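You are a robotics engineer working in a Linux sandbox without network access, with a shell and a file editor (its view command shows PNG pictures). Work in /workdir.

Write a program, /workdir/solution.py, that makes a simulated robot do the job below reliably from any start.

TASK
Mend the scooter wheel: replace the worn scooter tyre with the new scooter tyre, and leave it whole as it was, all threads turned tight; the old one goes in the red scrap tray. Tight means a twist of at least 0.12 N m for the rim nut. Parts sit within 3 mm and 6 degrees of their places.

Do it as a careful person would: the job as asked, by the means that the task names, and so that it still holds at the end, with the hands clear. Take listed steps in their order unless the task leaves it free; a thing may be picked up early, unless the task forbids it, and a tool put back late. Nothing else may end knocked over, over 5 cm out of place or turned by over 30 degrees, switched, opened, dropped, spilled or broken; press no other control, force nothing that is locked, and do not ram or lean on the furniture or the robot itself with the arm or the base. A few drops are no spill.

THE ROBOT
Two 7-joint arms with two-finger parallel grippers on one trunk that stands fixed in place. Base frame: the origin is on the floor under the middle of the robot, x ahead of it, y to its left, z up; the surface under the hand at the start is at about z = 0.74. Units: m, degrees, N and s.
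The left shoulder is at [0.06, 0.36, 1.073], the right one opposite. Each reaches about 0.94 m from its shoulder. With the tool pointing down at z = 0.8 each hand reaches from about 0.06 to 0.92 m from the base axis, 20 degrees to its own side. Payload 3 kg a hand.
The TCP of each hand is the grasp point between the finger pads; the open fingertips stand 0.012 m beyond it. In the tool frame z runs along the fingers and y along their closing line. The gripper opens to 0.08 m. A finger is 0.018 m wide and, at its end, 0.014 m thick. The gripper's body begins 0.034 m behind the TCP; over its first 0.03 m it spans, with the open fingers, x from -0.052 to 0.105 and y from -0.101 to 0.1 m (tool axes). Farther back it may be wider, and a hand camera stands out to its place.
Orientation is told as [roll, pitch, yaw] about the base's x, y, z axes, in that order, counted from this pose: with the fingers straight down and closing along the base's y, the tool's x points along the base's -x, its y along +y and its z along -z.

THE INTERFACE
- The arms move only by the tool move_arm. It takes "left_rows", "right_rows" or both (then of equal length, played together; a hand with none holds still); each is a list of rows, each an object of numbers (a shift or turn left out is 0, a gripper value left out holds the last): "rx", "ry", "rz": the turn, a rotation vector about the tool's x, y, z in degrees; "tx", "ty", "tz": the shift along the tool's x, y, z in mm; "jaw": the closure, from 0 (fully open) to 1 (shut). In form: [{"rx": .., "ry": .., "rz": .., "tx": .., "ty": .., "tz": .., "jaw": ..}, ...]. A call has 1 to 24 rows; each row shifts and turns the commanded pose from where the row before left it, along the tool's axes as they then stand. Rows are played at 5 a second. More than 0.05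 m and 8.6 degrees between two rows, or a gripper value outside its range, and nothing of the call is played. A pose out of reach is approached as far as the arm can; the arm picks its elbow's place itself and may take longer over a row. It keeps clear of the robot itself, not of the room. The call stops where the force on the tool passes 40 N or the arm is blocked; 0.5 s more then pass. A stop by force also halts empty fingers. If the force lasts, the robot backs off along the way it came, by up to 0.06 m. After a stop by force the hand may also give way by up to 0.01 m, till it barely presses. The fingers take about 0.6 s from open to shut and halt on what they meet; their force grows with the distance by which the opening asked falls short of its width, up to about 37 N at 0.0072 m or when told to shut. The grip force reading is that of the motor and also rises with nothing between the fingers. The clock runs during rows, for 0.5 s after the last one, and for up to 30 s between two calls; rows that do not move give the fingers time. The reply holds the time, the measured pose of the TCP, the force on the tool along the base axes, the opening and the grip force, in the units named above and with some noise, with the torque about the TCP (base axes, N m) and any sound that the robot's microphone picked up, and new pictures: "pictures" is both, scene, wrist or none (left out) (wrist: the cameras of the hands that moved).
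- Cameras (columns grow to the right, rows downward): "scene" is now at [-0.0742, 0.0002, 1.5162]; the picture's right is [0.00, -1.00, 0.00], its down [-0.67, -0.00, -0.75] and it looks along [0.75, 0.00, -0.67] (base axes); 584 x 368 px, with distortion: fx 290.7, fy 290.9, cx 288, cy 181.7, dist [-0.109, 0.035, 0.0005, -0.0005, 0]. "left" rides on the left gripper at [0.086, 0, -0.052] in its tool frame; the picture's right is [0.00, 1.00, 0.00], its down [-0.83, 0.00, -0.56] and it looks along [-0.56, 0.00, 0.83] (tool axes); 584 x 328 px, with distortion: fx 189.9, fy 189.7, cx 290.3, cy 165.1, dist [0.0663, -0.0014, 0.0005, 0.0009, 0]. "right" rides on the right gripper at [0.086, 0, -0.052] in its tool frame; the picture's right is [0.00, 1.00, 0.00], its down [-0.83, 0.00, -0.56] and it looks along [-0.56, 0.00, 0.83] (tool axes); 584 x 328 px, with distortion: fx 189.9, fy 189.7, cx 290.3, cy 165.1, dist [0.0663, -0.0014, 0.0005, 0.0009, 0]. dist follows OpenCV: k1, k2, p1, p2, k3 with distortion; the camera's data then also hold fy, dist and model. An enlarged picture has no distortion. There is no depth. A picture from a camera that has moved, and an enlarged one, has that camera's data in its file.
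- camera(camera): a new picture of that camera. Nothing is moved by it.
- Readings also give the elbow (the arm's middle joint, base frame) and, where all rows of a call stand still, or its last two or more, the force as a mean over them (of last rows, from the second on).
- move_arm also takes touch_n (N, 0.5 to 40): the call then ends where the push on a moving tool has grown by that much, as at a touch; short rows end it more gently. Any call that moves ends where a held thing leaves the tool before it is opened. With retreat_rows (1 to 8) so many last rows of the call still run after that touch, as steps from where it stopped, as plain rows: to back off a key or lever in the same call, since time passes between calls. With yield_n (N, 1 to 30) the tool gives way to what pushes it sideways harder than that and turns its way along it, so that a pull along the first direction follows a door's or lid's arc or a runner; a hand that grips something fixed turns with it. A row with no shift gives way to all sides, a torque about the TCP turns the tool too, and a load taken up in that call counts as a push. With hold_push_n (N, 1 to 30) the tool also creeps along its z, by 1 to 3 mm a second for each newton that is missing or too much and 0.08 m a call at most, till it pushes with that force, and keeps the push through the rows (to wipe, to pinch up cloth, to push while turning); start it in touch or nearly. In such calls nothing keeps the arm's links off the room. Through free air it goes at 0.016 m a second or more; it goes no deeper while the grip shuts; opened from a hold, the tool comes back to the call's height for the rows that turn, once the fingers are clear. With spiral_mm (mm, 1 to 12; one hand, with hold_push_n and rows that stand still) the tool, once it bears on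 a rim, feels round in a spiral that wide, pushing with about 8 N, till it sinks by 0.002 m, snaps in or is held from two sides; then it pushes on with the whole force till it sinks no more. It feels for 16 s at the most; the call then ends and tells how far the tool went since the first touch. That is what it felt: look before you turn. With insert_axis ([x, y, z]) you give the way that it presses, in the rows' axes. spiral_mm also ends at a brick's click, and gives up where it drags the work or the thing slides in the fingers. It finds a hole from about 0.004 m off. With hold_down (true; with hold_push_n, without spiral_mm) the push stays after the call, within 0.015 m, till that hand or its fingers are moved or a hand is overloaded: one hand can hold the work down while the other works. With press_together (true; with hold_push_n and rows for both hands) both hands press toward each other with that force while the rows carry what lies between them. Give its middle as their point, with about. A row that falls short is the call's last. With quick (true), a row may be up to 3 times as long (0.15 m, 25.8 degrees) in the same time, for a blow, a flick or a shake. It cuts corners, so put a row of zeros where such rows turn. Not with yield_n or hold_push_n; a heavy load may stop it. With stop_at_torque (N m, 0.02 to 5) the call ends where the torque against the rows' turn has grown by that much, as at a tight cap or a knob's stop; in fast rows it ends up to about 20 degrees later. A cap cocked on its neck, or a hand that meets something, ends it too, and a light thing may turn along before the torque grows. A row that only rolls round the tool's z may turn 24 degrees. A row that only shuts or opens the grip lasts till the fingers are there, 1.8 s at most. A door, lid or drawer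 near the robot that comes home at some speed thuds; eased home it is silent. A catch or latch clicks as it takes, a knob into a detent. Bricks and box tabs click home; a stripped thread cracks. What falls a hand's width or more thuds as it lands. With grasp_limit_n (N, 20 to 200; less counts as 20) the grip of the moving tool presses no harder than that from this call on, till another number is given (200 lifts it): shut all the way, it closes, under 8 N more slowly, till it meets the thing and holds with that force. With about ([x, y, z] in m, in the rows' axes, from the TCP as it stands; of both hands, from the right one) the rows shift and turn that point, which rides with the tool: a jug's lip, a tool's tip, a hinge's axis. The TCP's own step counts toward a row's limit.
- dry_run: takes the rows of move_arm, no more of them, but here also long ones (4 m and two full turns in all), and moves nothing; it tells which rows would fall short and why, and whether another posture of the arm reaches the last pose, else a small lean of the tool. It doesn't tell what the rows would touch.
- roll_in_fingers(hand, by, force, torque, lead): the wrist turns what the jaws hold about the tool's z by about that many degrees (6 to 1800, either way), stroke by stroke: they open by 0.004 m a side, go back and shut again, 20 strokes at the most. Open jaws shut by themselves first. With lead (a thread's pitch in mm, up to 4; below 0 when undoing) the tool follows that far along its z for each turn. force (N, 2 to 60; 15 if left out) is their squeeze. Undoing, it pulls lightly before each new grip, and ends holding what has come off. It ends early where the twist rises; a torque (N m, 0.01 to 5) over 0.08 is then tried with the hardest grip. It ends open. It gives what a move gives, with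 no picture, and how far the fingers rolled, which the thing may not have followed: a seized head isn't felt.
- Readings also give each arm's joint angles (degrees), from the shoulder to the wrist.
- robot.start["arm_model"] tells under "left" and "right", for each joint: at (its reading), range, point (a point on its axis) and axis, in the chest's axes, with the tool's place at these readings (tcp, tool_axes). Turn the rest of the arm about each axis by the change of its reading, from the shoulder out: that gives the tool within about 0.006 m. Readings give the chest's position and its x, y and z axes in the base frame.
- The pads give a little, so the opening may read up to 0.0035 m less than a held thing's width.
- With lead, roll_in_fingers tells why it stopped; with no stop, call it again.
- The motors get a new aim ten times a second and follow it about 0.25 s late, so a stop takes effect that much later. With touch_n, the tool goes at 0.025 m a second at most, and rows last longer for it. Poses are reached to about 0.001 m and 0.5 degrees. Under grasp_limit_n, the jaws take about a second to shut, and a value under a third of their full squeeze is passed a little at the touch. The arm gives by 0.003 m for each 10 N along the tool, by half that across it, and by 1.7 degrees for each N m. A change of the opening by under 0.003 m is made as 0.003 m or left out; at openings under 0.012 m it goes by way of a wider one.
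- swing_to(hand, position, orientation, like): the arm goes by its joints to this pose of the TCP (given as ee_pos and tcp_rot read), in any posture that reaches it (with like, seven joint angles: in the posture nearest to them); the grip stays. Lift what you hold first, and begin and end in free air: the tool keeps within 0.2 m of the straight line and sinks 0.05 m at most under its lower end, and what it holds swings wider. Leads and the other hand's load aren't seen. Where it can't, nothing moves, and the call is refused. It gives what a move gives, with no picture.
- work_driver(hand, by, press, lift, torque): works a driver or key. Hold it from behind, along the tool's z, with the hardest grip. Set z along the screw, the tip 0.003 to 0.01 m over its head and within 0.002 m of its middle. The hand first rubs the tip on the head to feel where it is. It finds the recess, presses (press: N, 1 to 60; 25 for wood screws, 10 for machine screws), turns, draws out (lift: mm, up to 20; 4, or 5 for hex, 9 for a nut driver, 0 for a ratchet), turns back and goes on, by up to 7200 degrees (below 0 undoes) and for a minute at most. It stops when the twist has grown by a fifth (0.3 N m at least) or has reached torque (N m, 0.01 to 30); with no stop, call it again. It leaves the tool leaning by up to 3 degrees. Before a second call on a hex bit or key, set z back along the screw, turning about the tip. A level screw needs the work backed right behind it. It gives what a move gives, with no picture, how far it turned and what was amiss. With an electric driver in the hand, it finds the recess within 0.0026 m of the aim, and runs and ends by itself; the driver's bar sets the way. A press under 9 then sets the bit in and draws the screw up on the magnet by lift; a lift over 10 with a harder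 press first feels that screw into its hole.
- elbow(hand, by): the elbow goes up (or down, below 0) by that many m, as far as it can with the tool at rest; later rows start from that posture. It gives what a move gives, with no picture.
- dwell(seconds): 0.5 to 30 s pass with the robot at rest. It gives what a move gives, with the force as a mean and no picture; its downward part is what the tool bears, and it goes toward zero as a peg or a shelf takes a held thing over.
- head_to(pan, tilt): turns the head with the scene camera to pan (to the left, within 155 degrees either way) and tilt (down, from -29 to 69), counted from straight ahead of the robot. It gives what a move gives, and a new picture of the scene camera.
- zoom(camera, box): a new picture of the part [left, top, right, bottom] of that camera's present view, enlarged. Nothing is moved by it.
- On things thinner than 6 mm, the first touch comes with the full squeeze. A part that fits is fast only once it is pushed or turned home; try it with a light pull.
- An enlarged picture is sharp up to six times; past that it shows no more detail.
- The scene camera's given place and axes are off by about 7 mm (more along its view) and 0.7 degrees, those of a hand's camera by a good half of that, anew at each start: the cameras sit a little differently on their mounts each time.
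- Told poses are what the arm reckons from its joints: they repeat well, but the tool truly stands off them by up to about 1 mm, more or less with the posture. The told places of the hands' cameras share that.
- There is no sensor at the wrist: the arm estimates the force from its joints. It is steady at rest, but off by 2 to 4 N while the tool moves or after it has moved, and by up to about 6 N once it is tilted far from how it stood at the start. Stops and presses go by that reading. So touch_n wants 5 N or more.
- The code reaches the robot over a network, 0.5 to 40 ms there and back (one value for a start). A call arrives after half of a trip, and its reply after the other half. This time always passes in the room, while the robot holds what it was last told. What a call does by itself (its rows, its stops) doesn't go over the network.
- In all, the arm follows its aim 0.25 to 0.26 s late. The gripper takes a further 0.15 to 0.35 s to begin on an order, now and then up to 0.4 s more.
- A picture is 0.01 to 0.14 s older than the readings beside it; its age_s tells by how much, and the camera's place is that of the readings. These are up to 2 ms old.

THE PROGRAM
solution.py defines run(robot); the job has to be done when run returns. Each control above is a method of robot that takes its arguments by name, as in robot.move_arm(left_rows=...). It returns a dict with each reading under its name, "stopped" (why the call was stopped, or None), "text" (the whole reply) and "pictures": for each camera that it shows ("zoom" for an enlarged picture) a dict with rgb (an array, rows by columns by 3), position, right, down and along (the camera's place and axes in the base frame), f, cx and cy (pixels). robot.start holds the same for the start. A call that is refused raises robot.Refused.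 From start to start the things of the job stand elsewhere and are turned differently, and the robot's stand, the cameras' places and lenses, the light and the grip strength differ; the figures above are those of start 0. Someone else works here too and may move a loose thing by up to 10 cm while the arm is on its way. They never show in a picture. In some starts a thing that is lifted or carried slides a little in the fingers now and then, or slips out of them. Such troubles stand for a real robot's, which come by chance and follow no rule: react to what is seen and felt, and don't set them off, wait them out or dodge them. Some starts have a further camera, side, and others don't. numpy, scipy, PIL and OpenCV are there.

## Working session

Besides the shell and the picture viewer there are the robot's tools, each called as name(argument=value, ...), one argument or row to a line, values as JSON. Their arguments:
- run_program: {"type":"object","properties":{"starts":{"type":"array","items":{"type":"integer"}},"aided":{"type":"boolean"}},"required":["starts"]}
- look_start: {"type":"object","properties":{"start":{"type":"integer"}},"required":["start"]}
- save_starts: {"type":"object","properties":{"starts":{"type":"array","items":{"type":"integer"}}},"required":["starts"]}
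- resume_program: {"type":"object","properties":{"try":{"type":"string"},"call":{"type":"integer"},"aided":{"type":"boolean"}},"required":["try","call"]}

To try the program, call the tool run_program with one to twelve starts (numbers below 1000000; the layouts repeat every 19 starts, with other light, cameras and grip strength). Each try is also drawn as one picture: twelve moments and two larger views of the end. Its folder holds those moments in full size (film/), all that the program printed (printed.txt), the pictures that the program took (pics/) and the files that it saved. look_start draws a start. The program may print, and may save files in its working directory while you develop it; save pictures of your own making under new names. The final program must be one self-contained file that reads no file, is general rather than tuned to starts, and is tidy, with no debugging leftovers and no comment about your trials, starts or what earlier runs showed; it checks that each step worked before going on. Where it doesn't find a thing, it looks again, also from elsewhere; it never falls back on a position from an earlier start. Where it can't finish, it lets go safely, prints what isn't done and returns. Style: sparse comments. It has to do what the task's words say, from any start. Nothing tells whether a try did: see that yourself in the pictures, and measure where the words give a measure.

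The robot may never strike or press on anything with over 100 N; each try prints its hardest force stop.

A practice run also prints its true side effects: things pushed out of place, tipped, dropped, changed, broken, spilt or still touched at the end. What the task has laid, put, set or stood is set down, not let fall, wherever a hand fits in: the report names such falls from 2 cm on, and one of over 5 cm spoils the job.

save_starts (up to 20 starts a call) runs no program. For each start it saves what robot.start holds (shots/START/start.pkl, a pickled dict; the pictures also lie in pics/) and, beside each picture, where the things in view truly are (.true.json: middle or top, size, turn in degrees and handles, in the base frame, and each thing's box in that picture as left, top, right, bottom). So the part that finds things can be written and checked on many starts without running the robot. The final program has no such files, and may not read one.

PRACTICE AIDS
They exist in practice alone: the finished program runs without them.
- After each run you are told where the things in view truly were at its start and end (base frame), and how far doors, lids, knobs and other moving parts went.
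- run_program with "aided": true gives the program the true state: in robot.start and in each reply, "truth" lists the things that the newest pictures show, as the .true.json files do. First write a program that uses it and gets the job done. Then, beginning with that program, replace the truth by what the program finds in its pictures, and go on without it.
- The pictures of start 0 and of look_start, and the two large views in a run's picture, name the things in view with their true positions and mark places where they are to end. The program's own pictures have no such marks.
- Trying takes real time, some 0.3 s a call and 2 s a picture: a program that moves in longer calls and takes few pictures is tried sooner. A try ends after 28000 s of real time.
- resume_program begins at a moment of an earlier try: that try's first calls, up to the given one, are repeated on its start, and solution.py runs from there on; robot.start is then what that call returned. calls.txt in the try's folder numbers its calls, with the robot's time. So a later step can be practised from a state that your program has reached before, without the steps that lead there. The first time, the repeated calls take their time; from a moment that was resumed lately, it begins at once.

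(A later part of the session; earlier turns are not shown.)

View /tmp/m0.png

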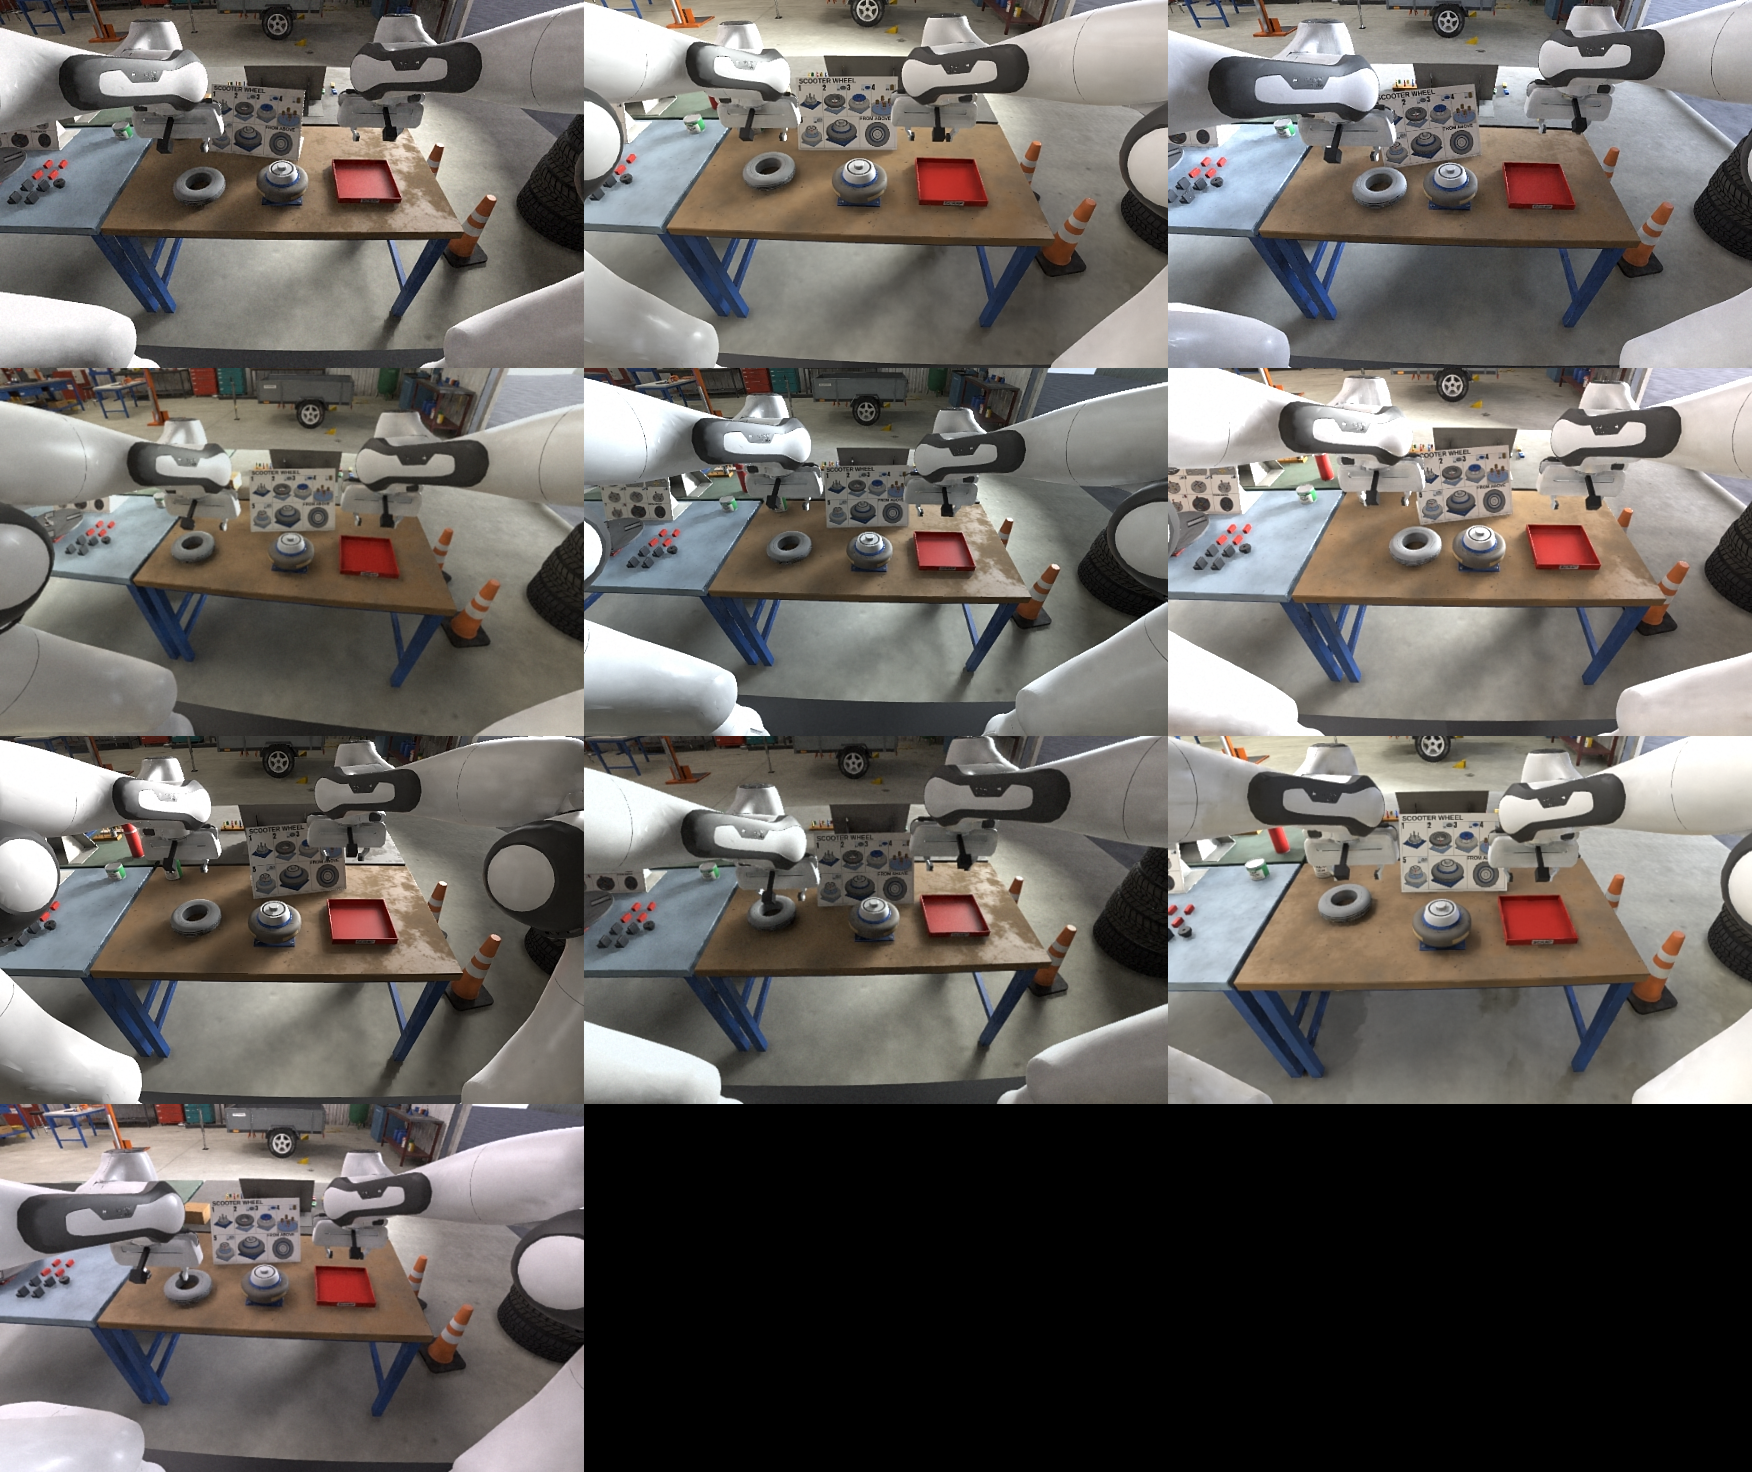

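View /tmp/m1.png

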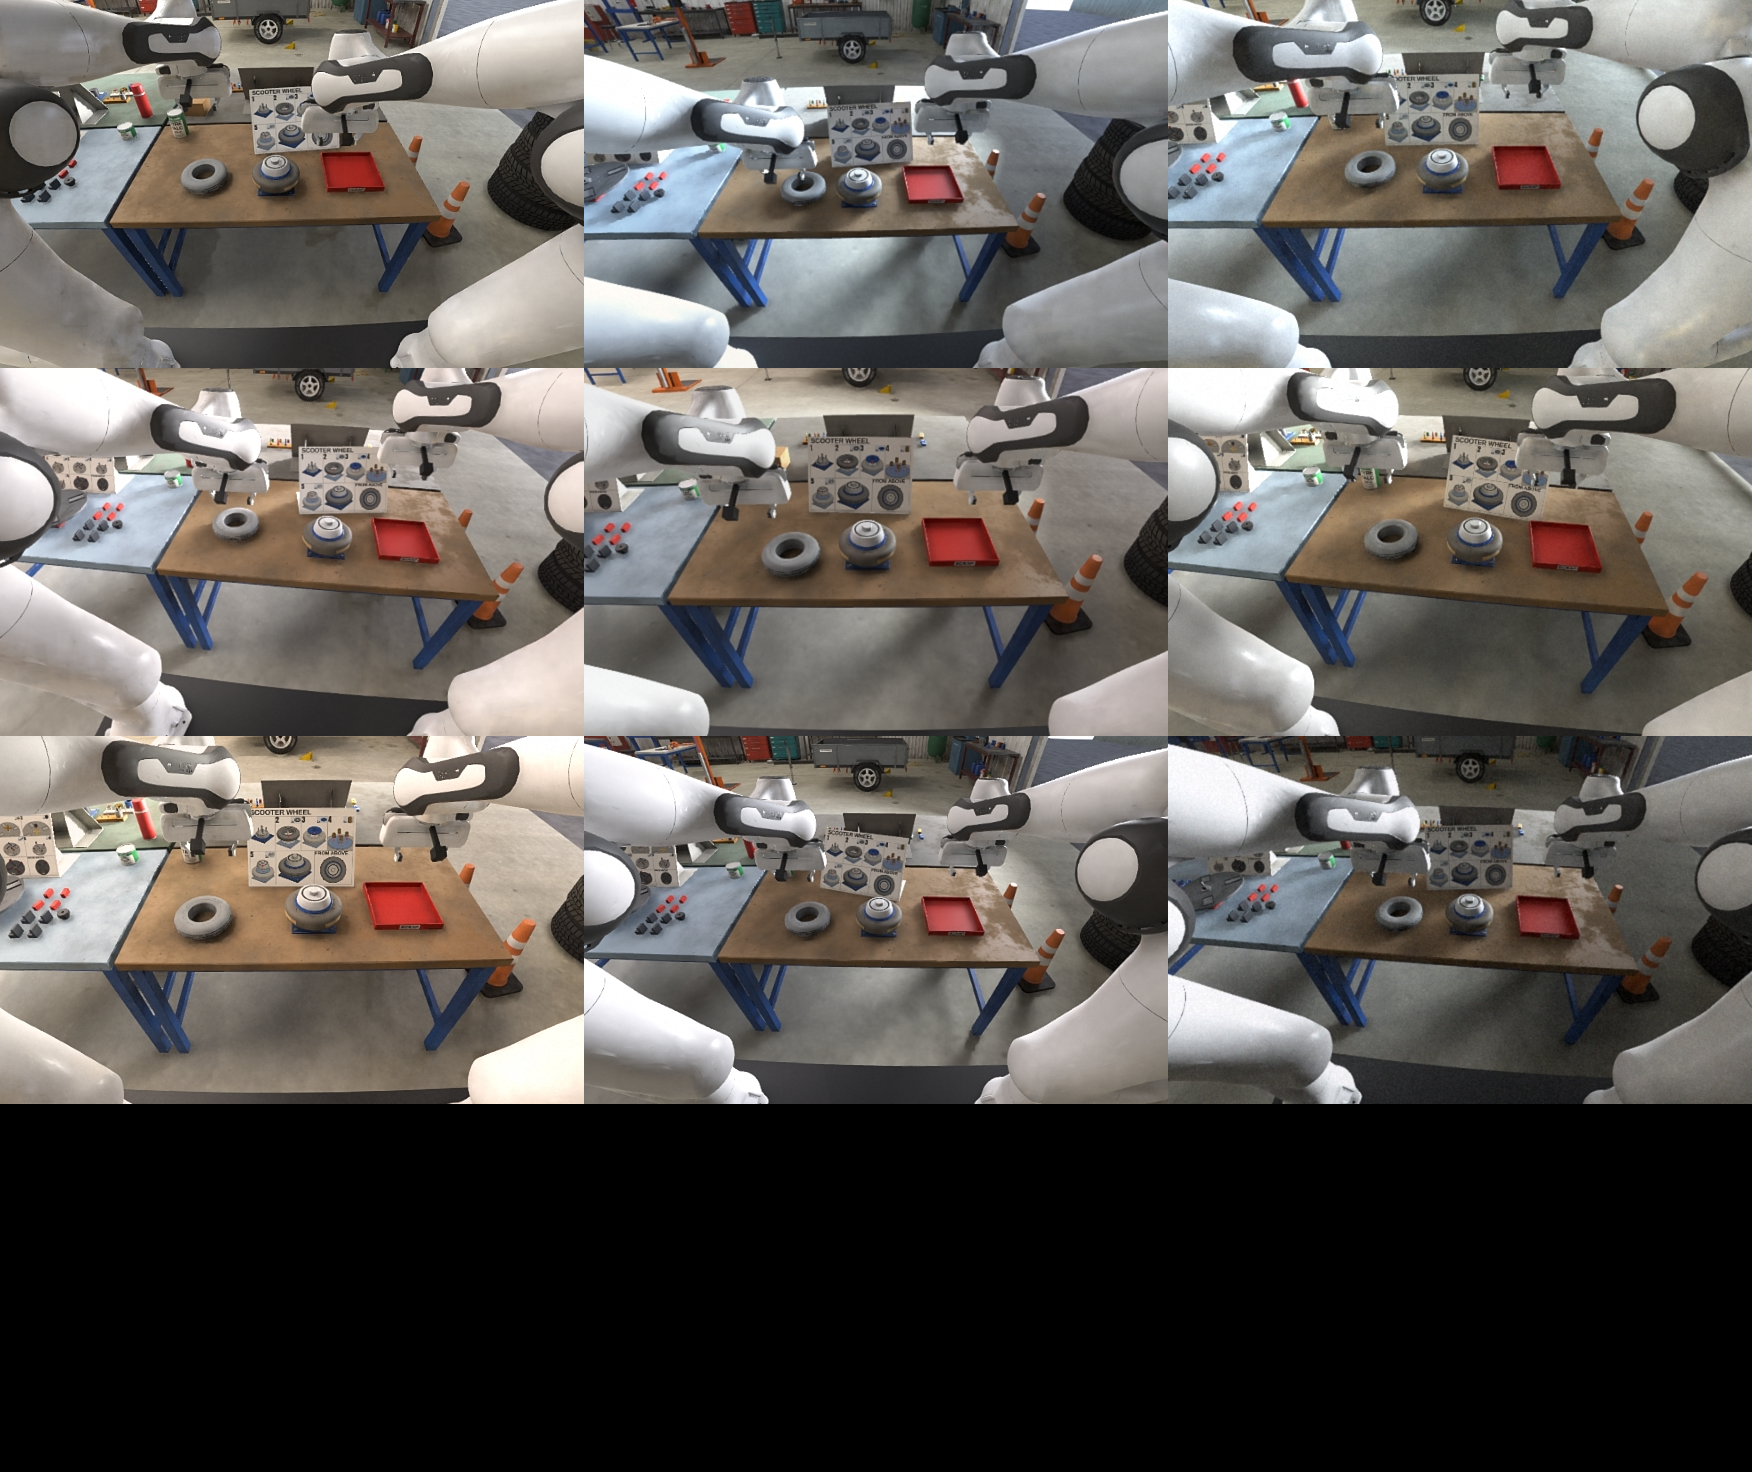

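```bash
cd /workdir && cat > solution.py <<'EOF'
import numpy as np, pickle
from PIL import Image
def run(robot):
    def z(cam, box, name):
        r = robot.zoom(camera=cam, box=box)
        p = r['pictures']['zoom']
        print(name, {k:(v if k!='rgb' else v.shape) for k,v in p.items()})
        Image.fromarray(p['rgb']).save(name+'.png')
        return r
    r=z('scene',[220,65,332,150],'board')
    print(r['text']); print(r.keys())
    z('scene',[222,75,277,112],'board1')
    z('scene',[272,75,330,112],'board2')
    z('scene',[222,108,290,146],'board3')
    z('scene',[250,145,320,205],'wheel')
    z('scene',[170,155,245,215],'tyre')
    print(robot.start.get('truth'))
    print([a for a in dir(robot) if not a.startswith('_')])
EOF
```

```text
(no output)
```

run_program(
  starts=[14],
  aided=true,
)

```text
start 14: the program ran to its end; ended at 1 s after 6 calls; force stops 0; side effects: none; picture: runs/002_start14/film.png
truly, at the start (base frame, m): new scooter tyre middle [0.722, 0.296, 0.765], turned -12.0 degrees; outer rim half middle [0.74, 0.03, 0.822], turned -90.0 degrees; wheel trim middle [0.74, 0.03, 0.852], turned -90.0 degrees; worn scooter tyre middle [0.74, 0.03, 0.795], turned -90.0 degrees; red scrap tray top [0.8, -0.3, 0.744], turned -90.0 degrees; scrap tray middle [0.8, -0.3, 0.754], turned -90.0 degrees
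truly, at the end (base frame, m): new scooter tyre middle [0.722, 0.296, 0.765], turned -12.0 degrees; outer rim half middle [0.74, 0.03, 0.822], turned -90.0 degrees; wheel trim middle [0.74, 0.03, 0.852], turned -90.0 degrees; worn scooter tyre middle [0.74, 0.03, 0.795], turned -90.0 degrees; red scrap tray top [0.8, -0.3, 0.744], turned -90.0 degrees; scrap tray middle [0.8, -0.3, 0.754], turned -90.0 degrees
0.7406]), 'along': array([ 0.7406,  0.0096, -0.6719]), 'f': 1347.1, 'cx': 344.1, 'cy': 507.5, 'age_s': 0.128, 'rgb': (372, 584, 3)}
4.27 times; it has an f, cx and cy of its own
dict_keys(['stopped', 'text', '4.27 times; it has an f, cx and cy of its own', 'truth', 'pictures'])
board1 {'position': array([-7.4600e-02,  1.1000e-03,  1.5155e+00]), 'right': array([ 0.013 , -0.9999,  0.    ]), 'down': array([-0.6718, -0.0087, -0.7406]), 'along': array([ 0.7406,  0.0096, -0.6719]), 'f': 3055.3, 'cx': 670.2, 'cy': 1049.7, 'age_s': 0.112, 'rgb': (372, 584, 3)}
board2 {'position': array([-7.4600e-02,  1.1000e-03,  1.5155e+00]), 'right': array([ 0.013 , -0.9999,  0.    ]), 'down': array([-0.6718, -0.0087, -0.7406]), 'along': array([ 0.7406,  0.0096, -0.6719]), 'f': 3076.7, 'cx': 163.0, 'cy': 1054.6, 'age_s': 0.12, 'rgb': (372, 584, 3)}
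board3 {'position': array([-7.4600e-02,  1.1000e-03,  1.5155e+00]), 'right': array([ 0.013 , -0.9999,  0.    ]), 'down': array([-0.6718, -0.0087, -0.7406]), 'along': array([ 0.7406,  0.0096, -0.6719]), 'f': 2681.1, 'cx': 566.4, 'cy': 653.9, 'age_s': 0.137, 'rgb': (372, 584, 3)}
wheel {'position': array([-7.4600e-02,  1.1000e-03,  1.5155e+00]), 'right': array([ 0.013 , -0.9999,  0.    ]), 'down': array([-0.6718, -0.0087, -0.7406]), 'along': array([ 0.7406,  0.0096, -0.6719]), 'f': 1956.2, 'cx': 310.5, 'cy': 227.6, 'age_s': 0.121, 'rgb': (372, 584, 3)}
tyre {'position': array([-7.4600e-02,  1.1000e-03,  1.5155e+00]), 'right': array([ 0.013 , -0.9999,  0.    ]), 'down': array([-0.6718, -0.0087, -0.7406]), 'along': array([ 0.7406,  0.0096, -0.6719]), 'f': 1927.5, 'cx': 789.5, 'cy': 165.8, 'age_s': 0.128, 'rgb': (372, 584, 3)}
[{'name': 'new scooter tyre', 'centre': [0.722, 0.296, 0.765], 'size': [0.198, 0.198, 0.05], 'yaw': -12.0, 'tilt': 0, 'foot_top_z': [0.74, 0.79]}, {'name': 'outer rim half', 'centre': [0.74, 0.03, 0.822], 'size': [0.126, 0.126, 0.028], 'yaw': -90.0, 'tilt': 0, 'foot_top_z': [0.808, 0.836]}, {'name': 'wheel trim', 'centre': [0.74, 0.03, 0.852], 'size': [0.114, 0.114, 0.044], 'yaw': -90.0, 'tilt': 0, 'foot_top_z': [0.83, 0.874]}, {'name': 'worn scooter tyre', 'centre': [0.74, 0.03, 0.795], 'size': [0.198, 0.198, 0.05], 'yaw': -90.0, 'tilt': 0, 'foot_top_z': [0.77, 0.82]}, {'name': 'red scrap tray', 'top': [0.8, -0.3, 0.744], 'size': [0.228, 0.228], 'yaw': -90.0}, {'name': 'scrap tray', 'centre': [0.8, -0.3, 0.754], 'size': [0.24, 0.24, 0.028], 'yaw': -90.0, 'tilt': 0, 'foot_top_z': [0.74, 0.768]}]
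['Refused', 'start']
```

```bash
cd /workdir && ls -R runs/002_start14 && cat runs/002_start14/calls.txt && cat > mont.py <<'EOF'
#!/usr/bin/env python3
import sys
from PIL import Image, ImageDraw
out, cols = sys.argv[1], int(sys.argv[2])
args = sys.argv[3:]
sc = 1.0
if args[0].startswith('x'):
    sc = float(args[0][1:]); args = args[1:]
ims = [Image.open(f).convert('RGB') for f in args]
ims = [i.resize((int(i.width*sc), int(i.height*sc)), Image.LANCZOS) for i in ims]
w = max(i.width for i in ims); h = max(i.height for i in ims)
rows = (len(ims)+cols-1)//cols
M = Image.new('RGB', (w*cols, h*rows))
for k, i in enumerate(ims):
    ImageDraw.Draw(i).text((3,3), '/'.join(args[k].split('/')[-3:])[-40:], fill=(255,255,0))
    M.paste(i, (k % cols*w, k//cols*h))
M.save(out)
EOF
chmod +x mont.py; d=runs/002_start14; ./mont.py /tmp/m.png 2 $d/board.png $d/board1.png $d/board2.png $d/board3.png $d/wheel.png $d/tyre.png
```

```text
runs/002_start14:
board.png
board1.png
board2.png
board3.png
calls.txt
film
film.png
pics
printed.txt
solution.py
tyre.png
wheel.png

runs/002_start14/film:
00_0s.png
01_0s.png
02_0s.png
03_0s.png
04_0s.png
05_0s.png
06_1s.png
07_1s.png
08_1s.png
09_1s.png
10_1s.png
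11_1s.png

runs/002_start14/pics:
000_left.json
000_left.png
000_right.json
000_right.png
000_scene.json
000_scene.png
001_zoom.json
001_zoom.png
002_zoom.json
002_zoom.png
003_zoom.json
003_zoom.png
004_zoom.json
004_zoom.png
005_zoom.json
005_zoom.png
006_zoom.json
006_zoom.png
1 0.1 s zoom
2 0.2 s zoom
3 0.3 s zoom
4 0.5 s zoom
5 0.6 s zoom
6 0.8 s zoom
```

View /tmp/m.png

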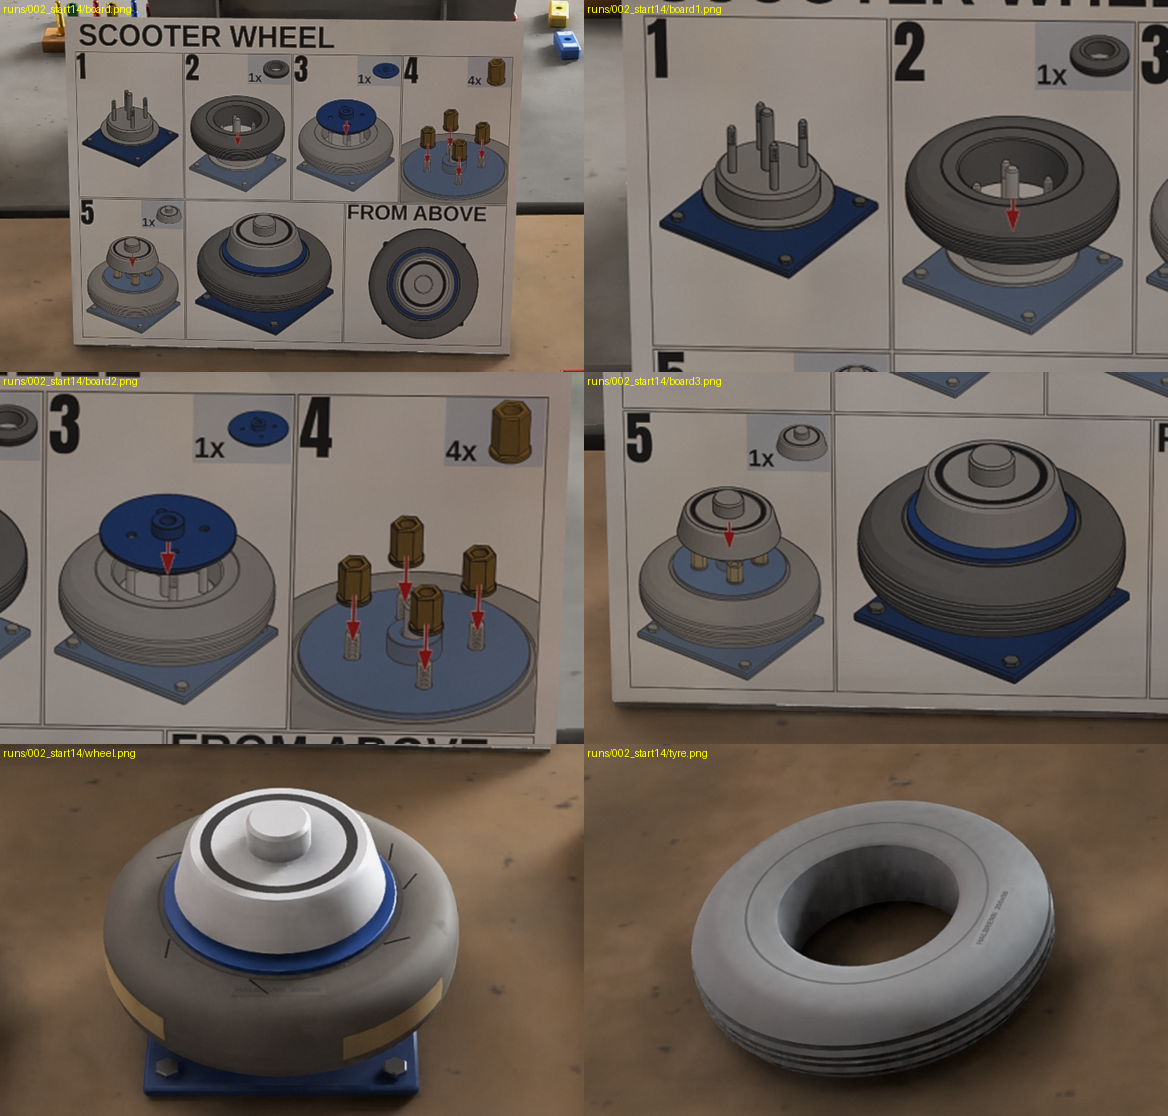

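```bash
mkdir -p /workdir/dev && cd /workdir && cat > dev/xcore.py <<'EOF'
import numpy as np, pickle, time
from scipy.spatial.transform import Rotation as Rot
R0 = np.diag([-1.0, 1.0, -1.0])
np.set_printoptions(precision=4, suppress=True, linewidth=160)
def down(yaw=0.0, pitch=0.0, roll=0.0):
    return Rot.from_euler('xyz', [roll, pitch, yaw], degrees=True).as_matrix() @ R0
class X:
    def __init__(s, robot):
        s.r = robot; s.st = dict(robot.start); s.pics = {}
    def call(s, name, **kw):
        r = getattr(s.r, name)(**kw)
        s.st.update(r); s.last = r
        return r
    def p(s, h): return np.array(s.st[h+'_ee_pos'], float)
    def R(s, h): return Rot.from_euler('xyz', s.st[h+'_tcp_rot'], degrees=True).as_matrix() @ R0
    def show(s, h, tag=''):
        t = s.st
        extra = [l for l in s.last['text'].split('\n') if not l.startswith(('left_', 'right_', 'chest', 'head', 'time_s'))]
        print(tag, 't', t['time_s'], 'p', t[h+'_ee_pos'], 'r', t[h+'_tcp_rot'], 'F', t[h+'_force'], 'T', t[h+'_wrist_torque'], 'w', t[h+'_width'], t[h+'_grip_force'], 'q', t[h+'_joint angles'], 'STOP' if s.last['stopped'] else '', s.last['stopped'] or '', extra or '')
    def rows(s, h, p, R=None, step=0.04, turn=8.0):
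        p0, Ra = s.p(h), s.R(h)
        R = Ra if R is None else R
        rv = Rot.from_matrix(Ra.T @ R).as_rotvec(degrees=True)
        d = np.asarray(p, float) - p0
        n = max(1, int(np.ceil(max(np.linalg.norm(d)/step, np.linalg.norm(rv)/turn))))
        out = []
        for i in range(n):
            Ri = Ra @ Rot.from_rotvec(rv*i/n, degrees=True).as_matrix()
            t = Ri.T @ d / n * 1000
            out.append(dict(tx=t[0], ty=t[1], tz=t[2], rx=rv[0]/n, ry=rv[1]/n, rz=rv[2]/n))
        return [{k: float(v) for k, v in r.items()} for r in out]
    def go(s, h, p, R=None, step=0.04, turn=8.0, jaw=None, tag='go', **kw):
        rows = s.rows(h, p, R, step, turn)
        if jaw is not None: rows[0]['jaw'] = jaw
        for i in range(0, len(rows), 24):
            r = s.call('move_arm', **{h+'_rows': rows[i:i+24]}, **kw)
            if r['stopped']: break
        s.show(h, tag + ' err %s' % ((s.p(h)-p)*1000).round(1))
        return r
    def raw(s, h, rows, tag='raw', **kw):
        r = s.call('move_arm', **{h+'_rows': rows}, **kw); s.show(h, tag); return r
    def jaw(s, h, w, **kw):
        return s.raw(h, [dict(jaw=float(np.clip(1-w/0.08, 0, 1)))], tag='jaw', **kw)
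    def pic(s, cam, name, box=None):
        r = s.r.zoom(camera=cam, box=box) if box else s.r.camera(camera=cam)
        p = dict(r['pictures']['zoom' if box else cam])
        if cam in ('left', 'right'): p['tcp'] = s.p(cam); p['R'] = s.R(cam); p['width'] = s.st[cam+'_width']
        p['truth'] = r.get('truth')
        s.pics[name] = p
        from PIL import Image
        Image.fromarray(p['rgb']).save(name+'.png')
        pickle.dump(s.pics, open('pics.pkl', 'wb'))
        return p
EOF
cat > dev/e1.py <<'EOF'
def run(robot):
    x = X(robot); h='left'
    W = np.array([0.74,0.03,0])
    x.go(h, W+[-0.05,0,0.98], down(0))
    x.go(h, W+[-0.05,0,0.98], down(0))
    x.pic(h,'a0')
    x.go(h, W+[0,0,0.92], down(0))
    x.pic(h,'a1')
    x.go(h, W+[0,0,0.92], down(-60))
    x.pic(h,'a2')
    x.go(h, W+[0,0,0.875], down(0), step=0.01)
    x.go(h, W+[0,0,0.875], down(0), step=0.01)
    x.pic(h,'a3')
    x.jaw(h,0)
    print(x.last['text'])
    x.pic(h,'a4')
    for i in range(8):
        x.raw(h,[dict(tz=-2.0),{},{}])
    print(x.last['text'])
    x.go(h, W+[0,0,0.93], down(0), step=0.01)
    x.go(h, W+[-0.13,0.13,0.93], down(0))
    x.go(h, W+[-0.13,0.13,0.80], down(0))
    x.go(h, W+[-0.13,0.13,0.775], down(0), step=0.002, touch_n=6)
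    x.jaw(h,0.08)
    x.go(h, W+[-0.13,0.13,0.93], down(0))
    print(x.pic('scene','s1',[250,145,320,205])['truth'])
    x.pic('scene','s2')
    x.go(h, W+[0,0,0.92], down(0))
    print(x.pic(h,'a5')['truth'])
    x.pic(h,'a6',[200,60,400,180])
EOF
cat dev/xcore.py dev/e1.py > solution.py; python3 - <<'EOF'
import pickle,numpy as np,cv2
d=pickle.load(open('/workdir/shots/14/start.pkl','rb'))['pictures']['scene']
def bp(u,v,z):
    K=np.array([[d['f'],0,d['cx']],[0,d['fy'],d['cy']],[0,0,1]])
    x,y=cv2.undistortPoints(np.array([[[u,v]]],float),K,d['dist'])[0,0]
    r=d['along']+x*d['right']+y*d['down']
    return d['position']+r*(z-d['position'][2])/r[2]
for uv in [(85,232),(482,228),(150,118),(420,120),(226,146),(328,146)]: print(uv,bp(*uv,0.74))
EOF
```

```text
(85, 232) [0.53041072 0.6646455  0.74      ]
(482, 228) [ 0.56400956 -0.62432276  0.74      ]
(150, 118) [1.23148205 0.68777836 0.74      ]
(420, 120) [ 1.22931262 -0.61627149  0.74      ]
(226, 146) [0.99998394 0.27565712 0.74      ]
(328, 146) [ 1.00498821 -0.15268784  0.74      ]
```

run_program(
  starts=[0],
  aided=true,
)

```text
start 0: the program ran to its end; ended at 35 s after 31 calls; force stops 0; side effects: none; picture: runs/003_start0/film.png
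truly, at the start (base frame, m): new scooter tyre middle [0.746, 0.354, 0.765], turned 102.0 degrees; outer rim half middle [0.74, 0.03, 0.822], turned -90.0 degrees; wheel trim middle [0.74, 0.03, 0.852], turned -90.0 degrees; worn scooter tyre middle [0.74, 0.03, 0.795], turned -90.0 degrees; red scrap tray top [0.8, -0.3, 0.744], turned -90.0 degrees
truly, at the end (base frame, m): new scooter tyre middle [0.746, 0.354, 0.765], turned 102.0 degrees; outer rim half middle [0.74, 0.03, 0.822], turned -90.0 degrees; rim nut middle [0.764, 0.006, 0.836], turned -90.0 degrees; rim nut middle [0.764, 0.054, 0.836], turned -90.0 degrees; rim nut middle [0.716, 0.054, 0.835], turned -90.0 degrees; rim nut middle [0.716, 0.006, 0.836], turned -90.0 degrees; wheel trim middle [0.61, 0.16, 0.762], turned -90.0 degrees; worn scooter tyre middle [0.74, 0.03, 0.795], turned -90.0 degrees; red scrap tray top [0.8, -0.3, 0.744], turned -90.0 degrees; leaflet middle [1.068, 0.156, 0.873], turned -100.0 degrees; scrap tray middle [0.8, -0.3, 0.754], turned -90.0 degrees
836], 'size': [0.019, 0.019, 0.022], 'yaw': -90.0, 'tilt': 0, 'foot_top_z': [0.825, 0.847]}, {'name': 'rim nut', 'centre': [0.716, 0.054, 0.835], 'size': [0.019, 0.019, 0.022], 'yaw': -90.0, 'tilt': 0, 'foot_top_z': [0.824, 0.846]}, {'name': 'rim nut', 'centre': [0.716, 0.006, 0.836], 'size': [0.019, 0.019, 0.022], 'yaw': -90.0, 'tilt': 0, 'foot_top_z': [0.825, 0.847]}, {'name': 'wheel trim', 'centre': [0.61, 0.16, 0.762], 'size': [0.114, 0.114, 0.044], 'yaw': -90.0, 'tilt': 0, 'foot_top_z': [0.74, 0.784]}, {'name': 'worn scooter tyre', 'centre': [0.74, 0.03, 0.795], 'size': [0.198, 0.198, 0.05], 'yaw': -90.0, 'tilt': 0, 'foot_top_z': [0.77, 0.82]}, {'name': 'red scrap tray', 'top': [0.8, -0.3, 0.744], 'size': [0.228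, 0.228], 'yaw': -90.0}]
go err [-0.1 -0.7  0. ] t 34.4 p [0.7399, 0.0293, 0.92] r [0.1, 0.3, 0.1] F [0.1, 0.2, 2.0] T [-0.08, -0.06, 0.04] w 0.0799 0.1 q [18.4, 48.2, 11.4, 68.8, -9.4, 64.2, 30.3]   ["left joints allow a turn about the tool's z of: [250.0, -100.0]"]
[{'name': 'new scooter tyre', 'centre': [0.746, 0.354, 0.765], 'size': [0.198, 0.198, 0.05], 'yaw': 102.0, 'tilt': 0, 'foot_top_z': [0.74, 0.79]}, {'name': 'outer rim half', 'centre': [0.74, 0.03, 0.822], 'size': [0.126, 0.126, 0.028], 'yaw': -90.0, 'tilt': 0, 'foot_top_z': [0.808, 0.836]}, {'name': 'rim nut', 'centre': [0.764, 0.006, 0.836], 'size': [0.019, 0.019, 0.022], 'yaw': -90.0, 'tilt': 0, 'foot_top_z': [0.825, 0.847]}, {'name': 'rim nut', 'centre': [0.764, 0.054, 0.836], 'size': [0.019, 0.019, 0.022], 'yaw': -90.0, 'tilt': 0, 'foot_top_z': [0.825, 0.847]}, {'name': 'rim nut', 'centre': [0.716, 0.054, 0.835], 'size': [0.019, 0.019, 0.022], 'yaw': -90.0, 'tilt': 0, 'foot_top_z': [0.824, 0.846]}, {'name': 'rim nut', 'centre': [0.716, 0.006, 0.836], 'size': [0.019, 0.019, 0.022], 'yaw': -90.0, 'tilt': 0, 'foot_top_z': [0.825, 0.847]}, {'name': 'wheel trim', 'centre': [0.61, 0.16, 0.762], 'size': [0.114, 0.114, 0.044], 'yaw': -90.0, 'tilt': 0, 'foot_top_z': [0.74, 0.784]}, {'name': 'worn scooter tyre', 'centre': [0.74, 0.03, 0.795], 'size': [0.198, 0.198, 0.05], 'yaw': -90.0, 'tilt': 0, 'foot_top_z': [0.77, 0.82]}, {'name': 'red scrap tray', 'top': [0.8, -0.3, 0.744], 'size': [0.228, 0.228], 'yaw': -90.0}, {'name': 'leaflet', 'centre': [1.068, 0.156, 0.873], 'size': [0.42, 0.193, 0.265], 'yaw': -100.0, 'tilt': 0, 'foot_top_z': [0.74, 1.005]}, {'name': 'scrap tray', 'centre': [0.8, -0.3, 0.754], 'size': [0.24, 0.24, 0.028], 'yaw': -90.0, 'tilt': 0, 'foot_top_z': [0.74, 0.768]}]
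```

```bash
cd /workdir; d=runs/003_start0; grep -v "^\[{\|^right_\|^left_\|^chest\|^head" $d/printed.txt | sed 's/"left joints allow a turn about the tool.s z of://' | cut -c1-260; ./mont.py /tmp/m.png 3 $d/a?.png $d/s?.png
```

```text
go err [ 0.   0.9 -0.6] t 2.3 p [0.69, 0.0309, 0.9794] r [0.1, 0.1, 0.0] F [1.2, -0.4, 1.4] T [-0.12, 0.14, -0.02] w 0.0799 0.1 q [17.0, 34.6, 13.6, 83.4, -8.7, 63.2, 32.3]   [ [260.0, -90.0]"]
go err [-0.1 -0.9  0.7] t 3.0 p [0.6899, 0.0291, 0.9807] r [0.0, 0.0, 0.0] F [-1.2, 0.0, 0.5] T [-0.11, -0.06, -0.01] w 0.0799 0.0 q [17.1, 34.5, 13.7, 83.4, -8.6, 63.1, 32.4]   [ [260.0, -90.0]"]
go err [0.3 0.  0.5] t 4.2 p [0.7403, 0.03, 0.9205] r [0.0, 0.1, 0.0] F [0.4, 0.5, 0.2] T [-0.2, -0.02, 0.04] w 0.0799 0.1 q [17.9, 47.9, 12.0, 69.4, -9.8, 63.7, 30.4]   [ [250.0, -100.0]"]
go err [ 0.9 -0.1  0.1] t 6.5 p [0.7409, 0.0299, 0.9201] r [0.2, 0.0, -60.1] F [-1.1, 1.2, 2.8] T [-0.12, -0.03, -0.02] w 0.0799 0.0 q [12.0, 49.4, 21.2, 69.1, -17.9, 64.5, -26.0]   [ [190.0, -160.0]"]
go err [-0.4  0.3 -0.5] t 8.8 p [0.7396, 0.0303, 0.8745] r [-0.2, 0.1, 0.1] F [-1.0, 1.5, 1.4] T [-0.26, 0.02, -0.01] w 0.0799 0.0 q [18.9, 51.0, 10.3, 70.7, -9.0, 59.0, 30.2]   [ [250.0, -100.0]"]
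go err [-0.5  0.2 -0.5] t 9.5 p [0.7395, 0.0302, 0.8745] r [-0.2, 0.1, -0.1] F [-0.4, 1.7, 0.5] T [-0.26, 0.04, 0.0] w 0.0799 0.0 q [18.8, 51.0, 10.3, 70.7, -9.1, 59.0, 30.0]   [ [250.0, -100.0]"]
jaw t 10.9 p [0.7397, 0.0301, 0.8747] r [0.2, 0.1, 0.0] F [0.6, 1.9, 2.0] T [-0.12, 0.19, 0.05] w 0.0327 36.5 q [19.1, 51.1, 10.1, 70.3, -9.3, 59.4, 30.2]   [ [250.0, -100.0]"]
time_s: 10.9
left joints allow a turn about the tool's z of: [250.0, -100.0]
raw t 12.2 p [0.7397, 0.0301, 0.8747] r [0.2, 0.0, 0.0] F [2.0, 0.4, -3.0] T [-0.12, 0.19, 0.05] w 0.0327 36.7 q [19.1, 51.1, 10.1, 70.4, -9.3, 59.4, 30.2]   [ [250.0, -100.0]"]
raw t 13.3 p [0.7397, 0.0301, 0.8747] r [0.2, 0.1, 0.0] F [1.9, -0.2, -8.5] T [-0.12, 0.18, 0.05] w 0.0327 36.4 q [19.1, 51.1, 10.1, 70.4, -9.3, 59.4, 30.2]   [ [250.0, -100.0]"]
raw t 15.2 p [0.7389, 0.0295, 0.8807] r [0.0, -0.2, 0.0] F [0.7, 0.5, 1.2] T [-0.23, 0.12, 0.03] w 0.0327 37.5 q [19.0, 50.3, 10.2, 70.9, -9.2, 59.3, 30.3]   [ [250.0, -100.0]", 'heard: pop']
raw t 17.0 p [0.7398, 0.0297, 0.8824] r [0.0, -0.1, 0.0] F [0.3, -1.0, 1.2] T [-0.03, 0.06, 0.09] w 0.0327 36.8 q [19.0, 50.4, 10.2, 70.6, -9.2, 59.7, 30.2]   [ [250.0, -100.0]"]
raw t 18.1 p [0.7396, 0.0294, 0.8847] r [0.0, -0.2, 0.0] F [0.4, 0.0, 1.7] T [-0.07, 0.08, 0.07] w 0.0327 36.9 q [19.0, 50.1, 10.2, 70.6, -9.2, 59.8, 30.2]   [ [250.0, -100.0]"]
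raw t 19.3 p [0.7398, 0.0294, 0.8868] r [0.0, -0.2, 0.0] F [0.7, 0.6, -0.3] T [-0.16, 0.13, 0.03] w 0.0327 37.2 q [19.0, 50.0, 10.2, 70.6, -9.2, 60.0, 30.2]   [ [250.0, -100.0]"]
raw t 20.4 p [0.7398, 0.0294, 0.8889] r [0.0, -0.2, 0.0] F [-0.3, 0.3, -0.7] T [-0.16, 0.0, 0.05] w 0.0327 36.6 q [19.0, 49.8, 10.2, 70.6, -9.1, 60.2, 30.2]   [ [250.0, -100.0]"]
raw t 21.5 p [0.7395, 0.0296, 0.891] r [0.0, -0.2, 0.0] F [1.0, 0.3, 0.6] T [-0.15, 0.08, 0.03] w 0.0327 37.3 q [19.0, 49.7, 10.3, 70.5, -9.1, 60.4, 30.2]   [ [250.0, -100.0]"]
time_s: 21.5
left joints allow a turn about the tool's z of: [250.0, -100.0]
go err [ 0.1 -0.4 -0.5] t 22.8 p [0.7401, 0.0296, 0.9295] r [0.0, -0.2, 0.0] F [1.5, 1.8, 1.5] T [-0.34, 0.04, 0.0] w 0.0327 36.8 q [19.0, 47.1, 10.5, 69.3, -8.6, 64.2, 29.9]   [ [250.0, -100.0]"]
go err [ 1.  -0.4  0.6] t 25.1 p [0.611, 0.1596, 0.9306] r [0.0, 0.0, 0.0] F [1.2, 0.1, 0.4] T [-0.14, 0.13, 0.12] w 0.0327 36.9 q [9.2, 16.9, 11.1, 118.6, -4.5, 44.8, 23.1]   [ [260.0, -100.0]"]
go err [-1.4  1.3  0.7] t 27.1 p [0.6086, 0.1613, 0.8007] r [0.0, 0.1, 0.0] F [0.7, 0.9, 1.5] T [-0.22, 0.04, 0.05] w 0.0327 37.4 q [9.5, 31.7, 9.9, 119.1, -10.3, 30.2, 26.9]   [ [270.0, -130.0]"]
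go err [-0.8  0.4  9.8] t 29.8 p [0.6092, 0.1604, 0.7848] r [0.1, -0.1, 0.1] F [0.1, -0.3, 0.8] T [-0.11, 0.04, 0.07] w 0.0327 37.3 q [10.2, 33.8, 9.2, 118.3, -10.9, 28.6, 27.6] STOP stopped in row 11 (left hand): the force on the tool changed by as much as wa
jaw t 31.3 p [0.6092, 0.1604, 0.7848] r [0.1, -0.1, 0.1] F [0.1, -0.5, 0.7] T [-0.08, 0.02, 0.07] w 0.0799 0.0 q [10.2, 33.8, 9.2, 118.3, -10.9, 28.6, 27.6]   [ [270.0, -130.0]"]
go err [0.8 0.  0.5] t 32.6 p [0.6108, 0.16, 0.9305] r [0.0, 0.1, 0.0] F [1.7, -0.2, 1.2] T [-0.01, 0.07, -0.03] w 0.0799 0.1 q [7.6, 17.0, 12.8, 118.6, -5.2, 45.0, 23.5]   [ [260.0, -100.0]"]
go err [-0.1 -0.7  0. ] t 34.4 p [0.7399, 0.0293, 0.92] r [0.1, 0.3, 0.1] F [0.1, 0.2, 2.0] T [-0.08, -0.06, 0.04] w 0.0799 0.1 q [18.4, 48.2, 11.4, 68.8, -9.4, 64.2, 30.3]   [ [250.0, -100.0]"]
```

View /tmp/m.png

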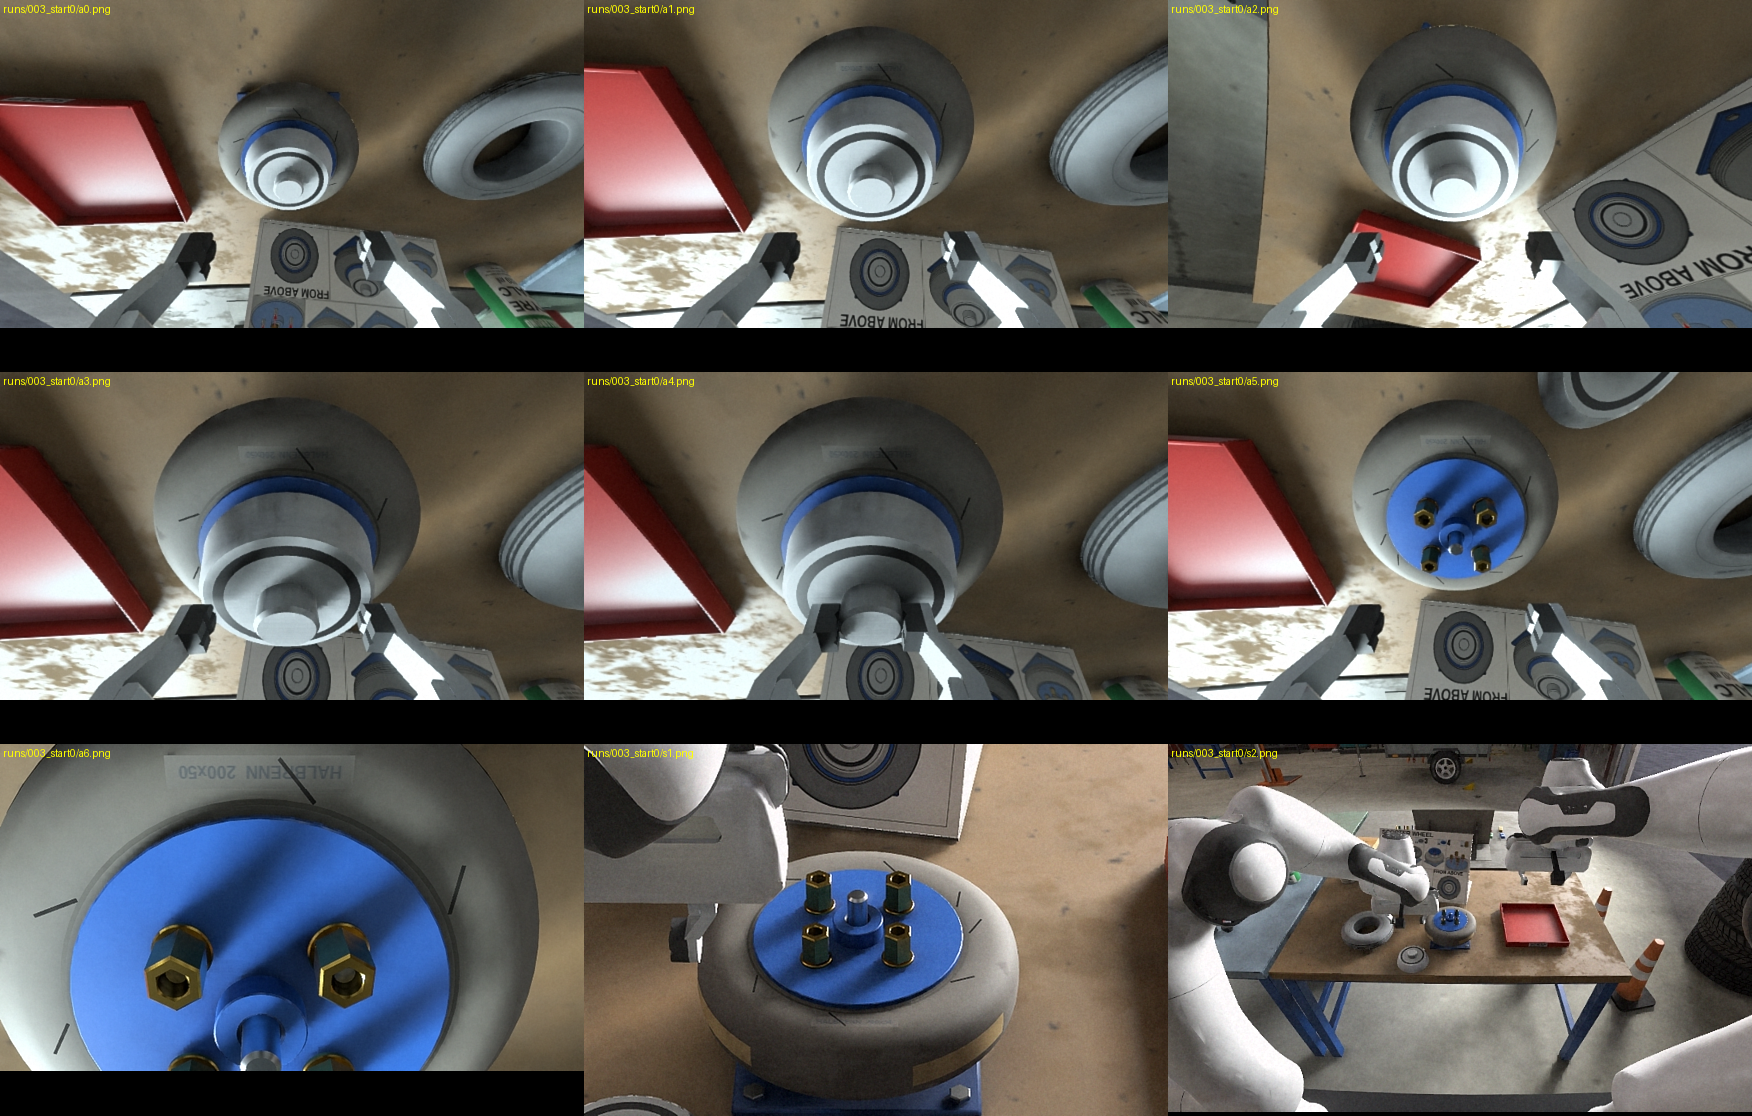

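```bash
cd /workdir; sed -i "s/('left_', 'right_', 'chest', 'head', 'time_s')/('left_', 'right_', 'chest', 'head', 'time_s', 'left joints', 'right joints')/; s/, 'q', t\[h+'_joint angles'\]//" dev/xcore.py
cat >> dev/xcore.py <<'EOF'
    def truth(s, *names, cam='scene'):
        r = s.r.camera(camera=cam)
        for t in r.get('truth') or []:
            if any(n in t['name'] for n in names): print('   TRUE', t['name'], t.get('centre'), t.get('yaw'), t.get('tilt'), t.get('foot_top_z'))
EOF
cat > dev/e2.py <<'EOF'
def run(robot):
    x = X(robot); h='left'
    x.call('dwell', seconds=0.5)
    N = np.array([0.716,0.054,0])
    x.go(h, N+[0,0,0.88], down(0), jaw=1-0.026/0.08)
    x.pic(h,'b0',[200,150,380,270])
    x.go(h, N+[0,0,0.849], down(0), step=0.01)
    x.pic(h,'b1',[200,180,380,300])
    for i in range(6):
        x.call('roll_in_fingers', hand=h, by=-360, lead=-1.25, force=25)
        x.show(h,'roll')
        x.truth('nut',cam=h)
        x.pic(h,'b%d'%(i+2),[200,180,380,300])
        if x.st[h+'_width']<0.019: break
    x.go(h, x.p(h)+[0,0,0.03], step=0.01)
    x.pic(h,'c0',[200,150,380,270])
    x.truth('nut',cam=h)
EOF
cat dev/xcore.py dev/e2.py > solution.py
```

```text
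(no output)
```

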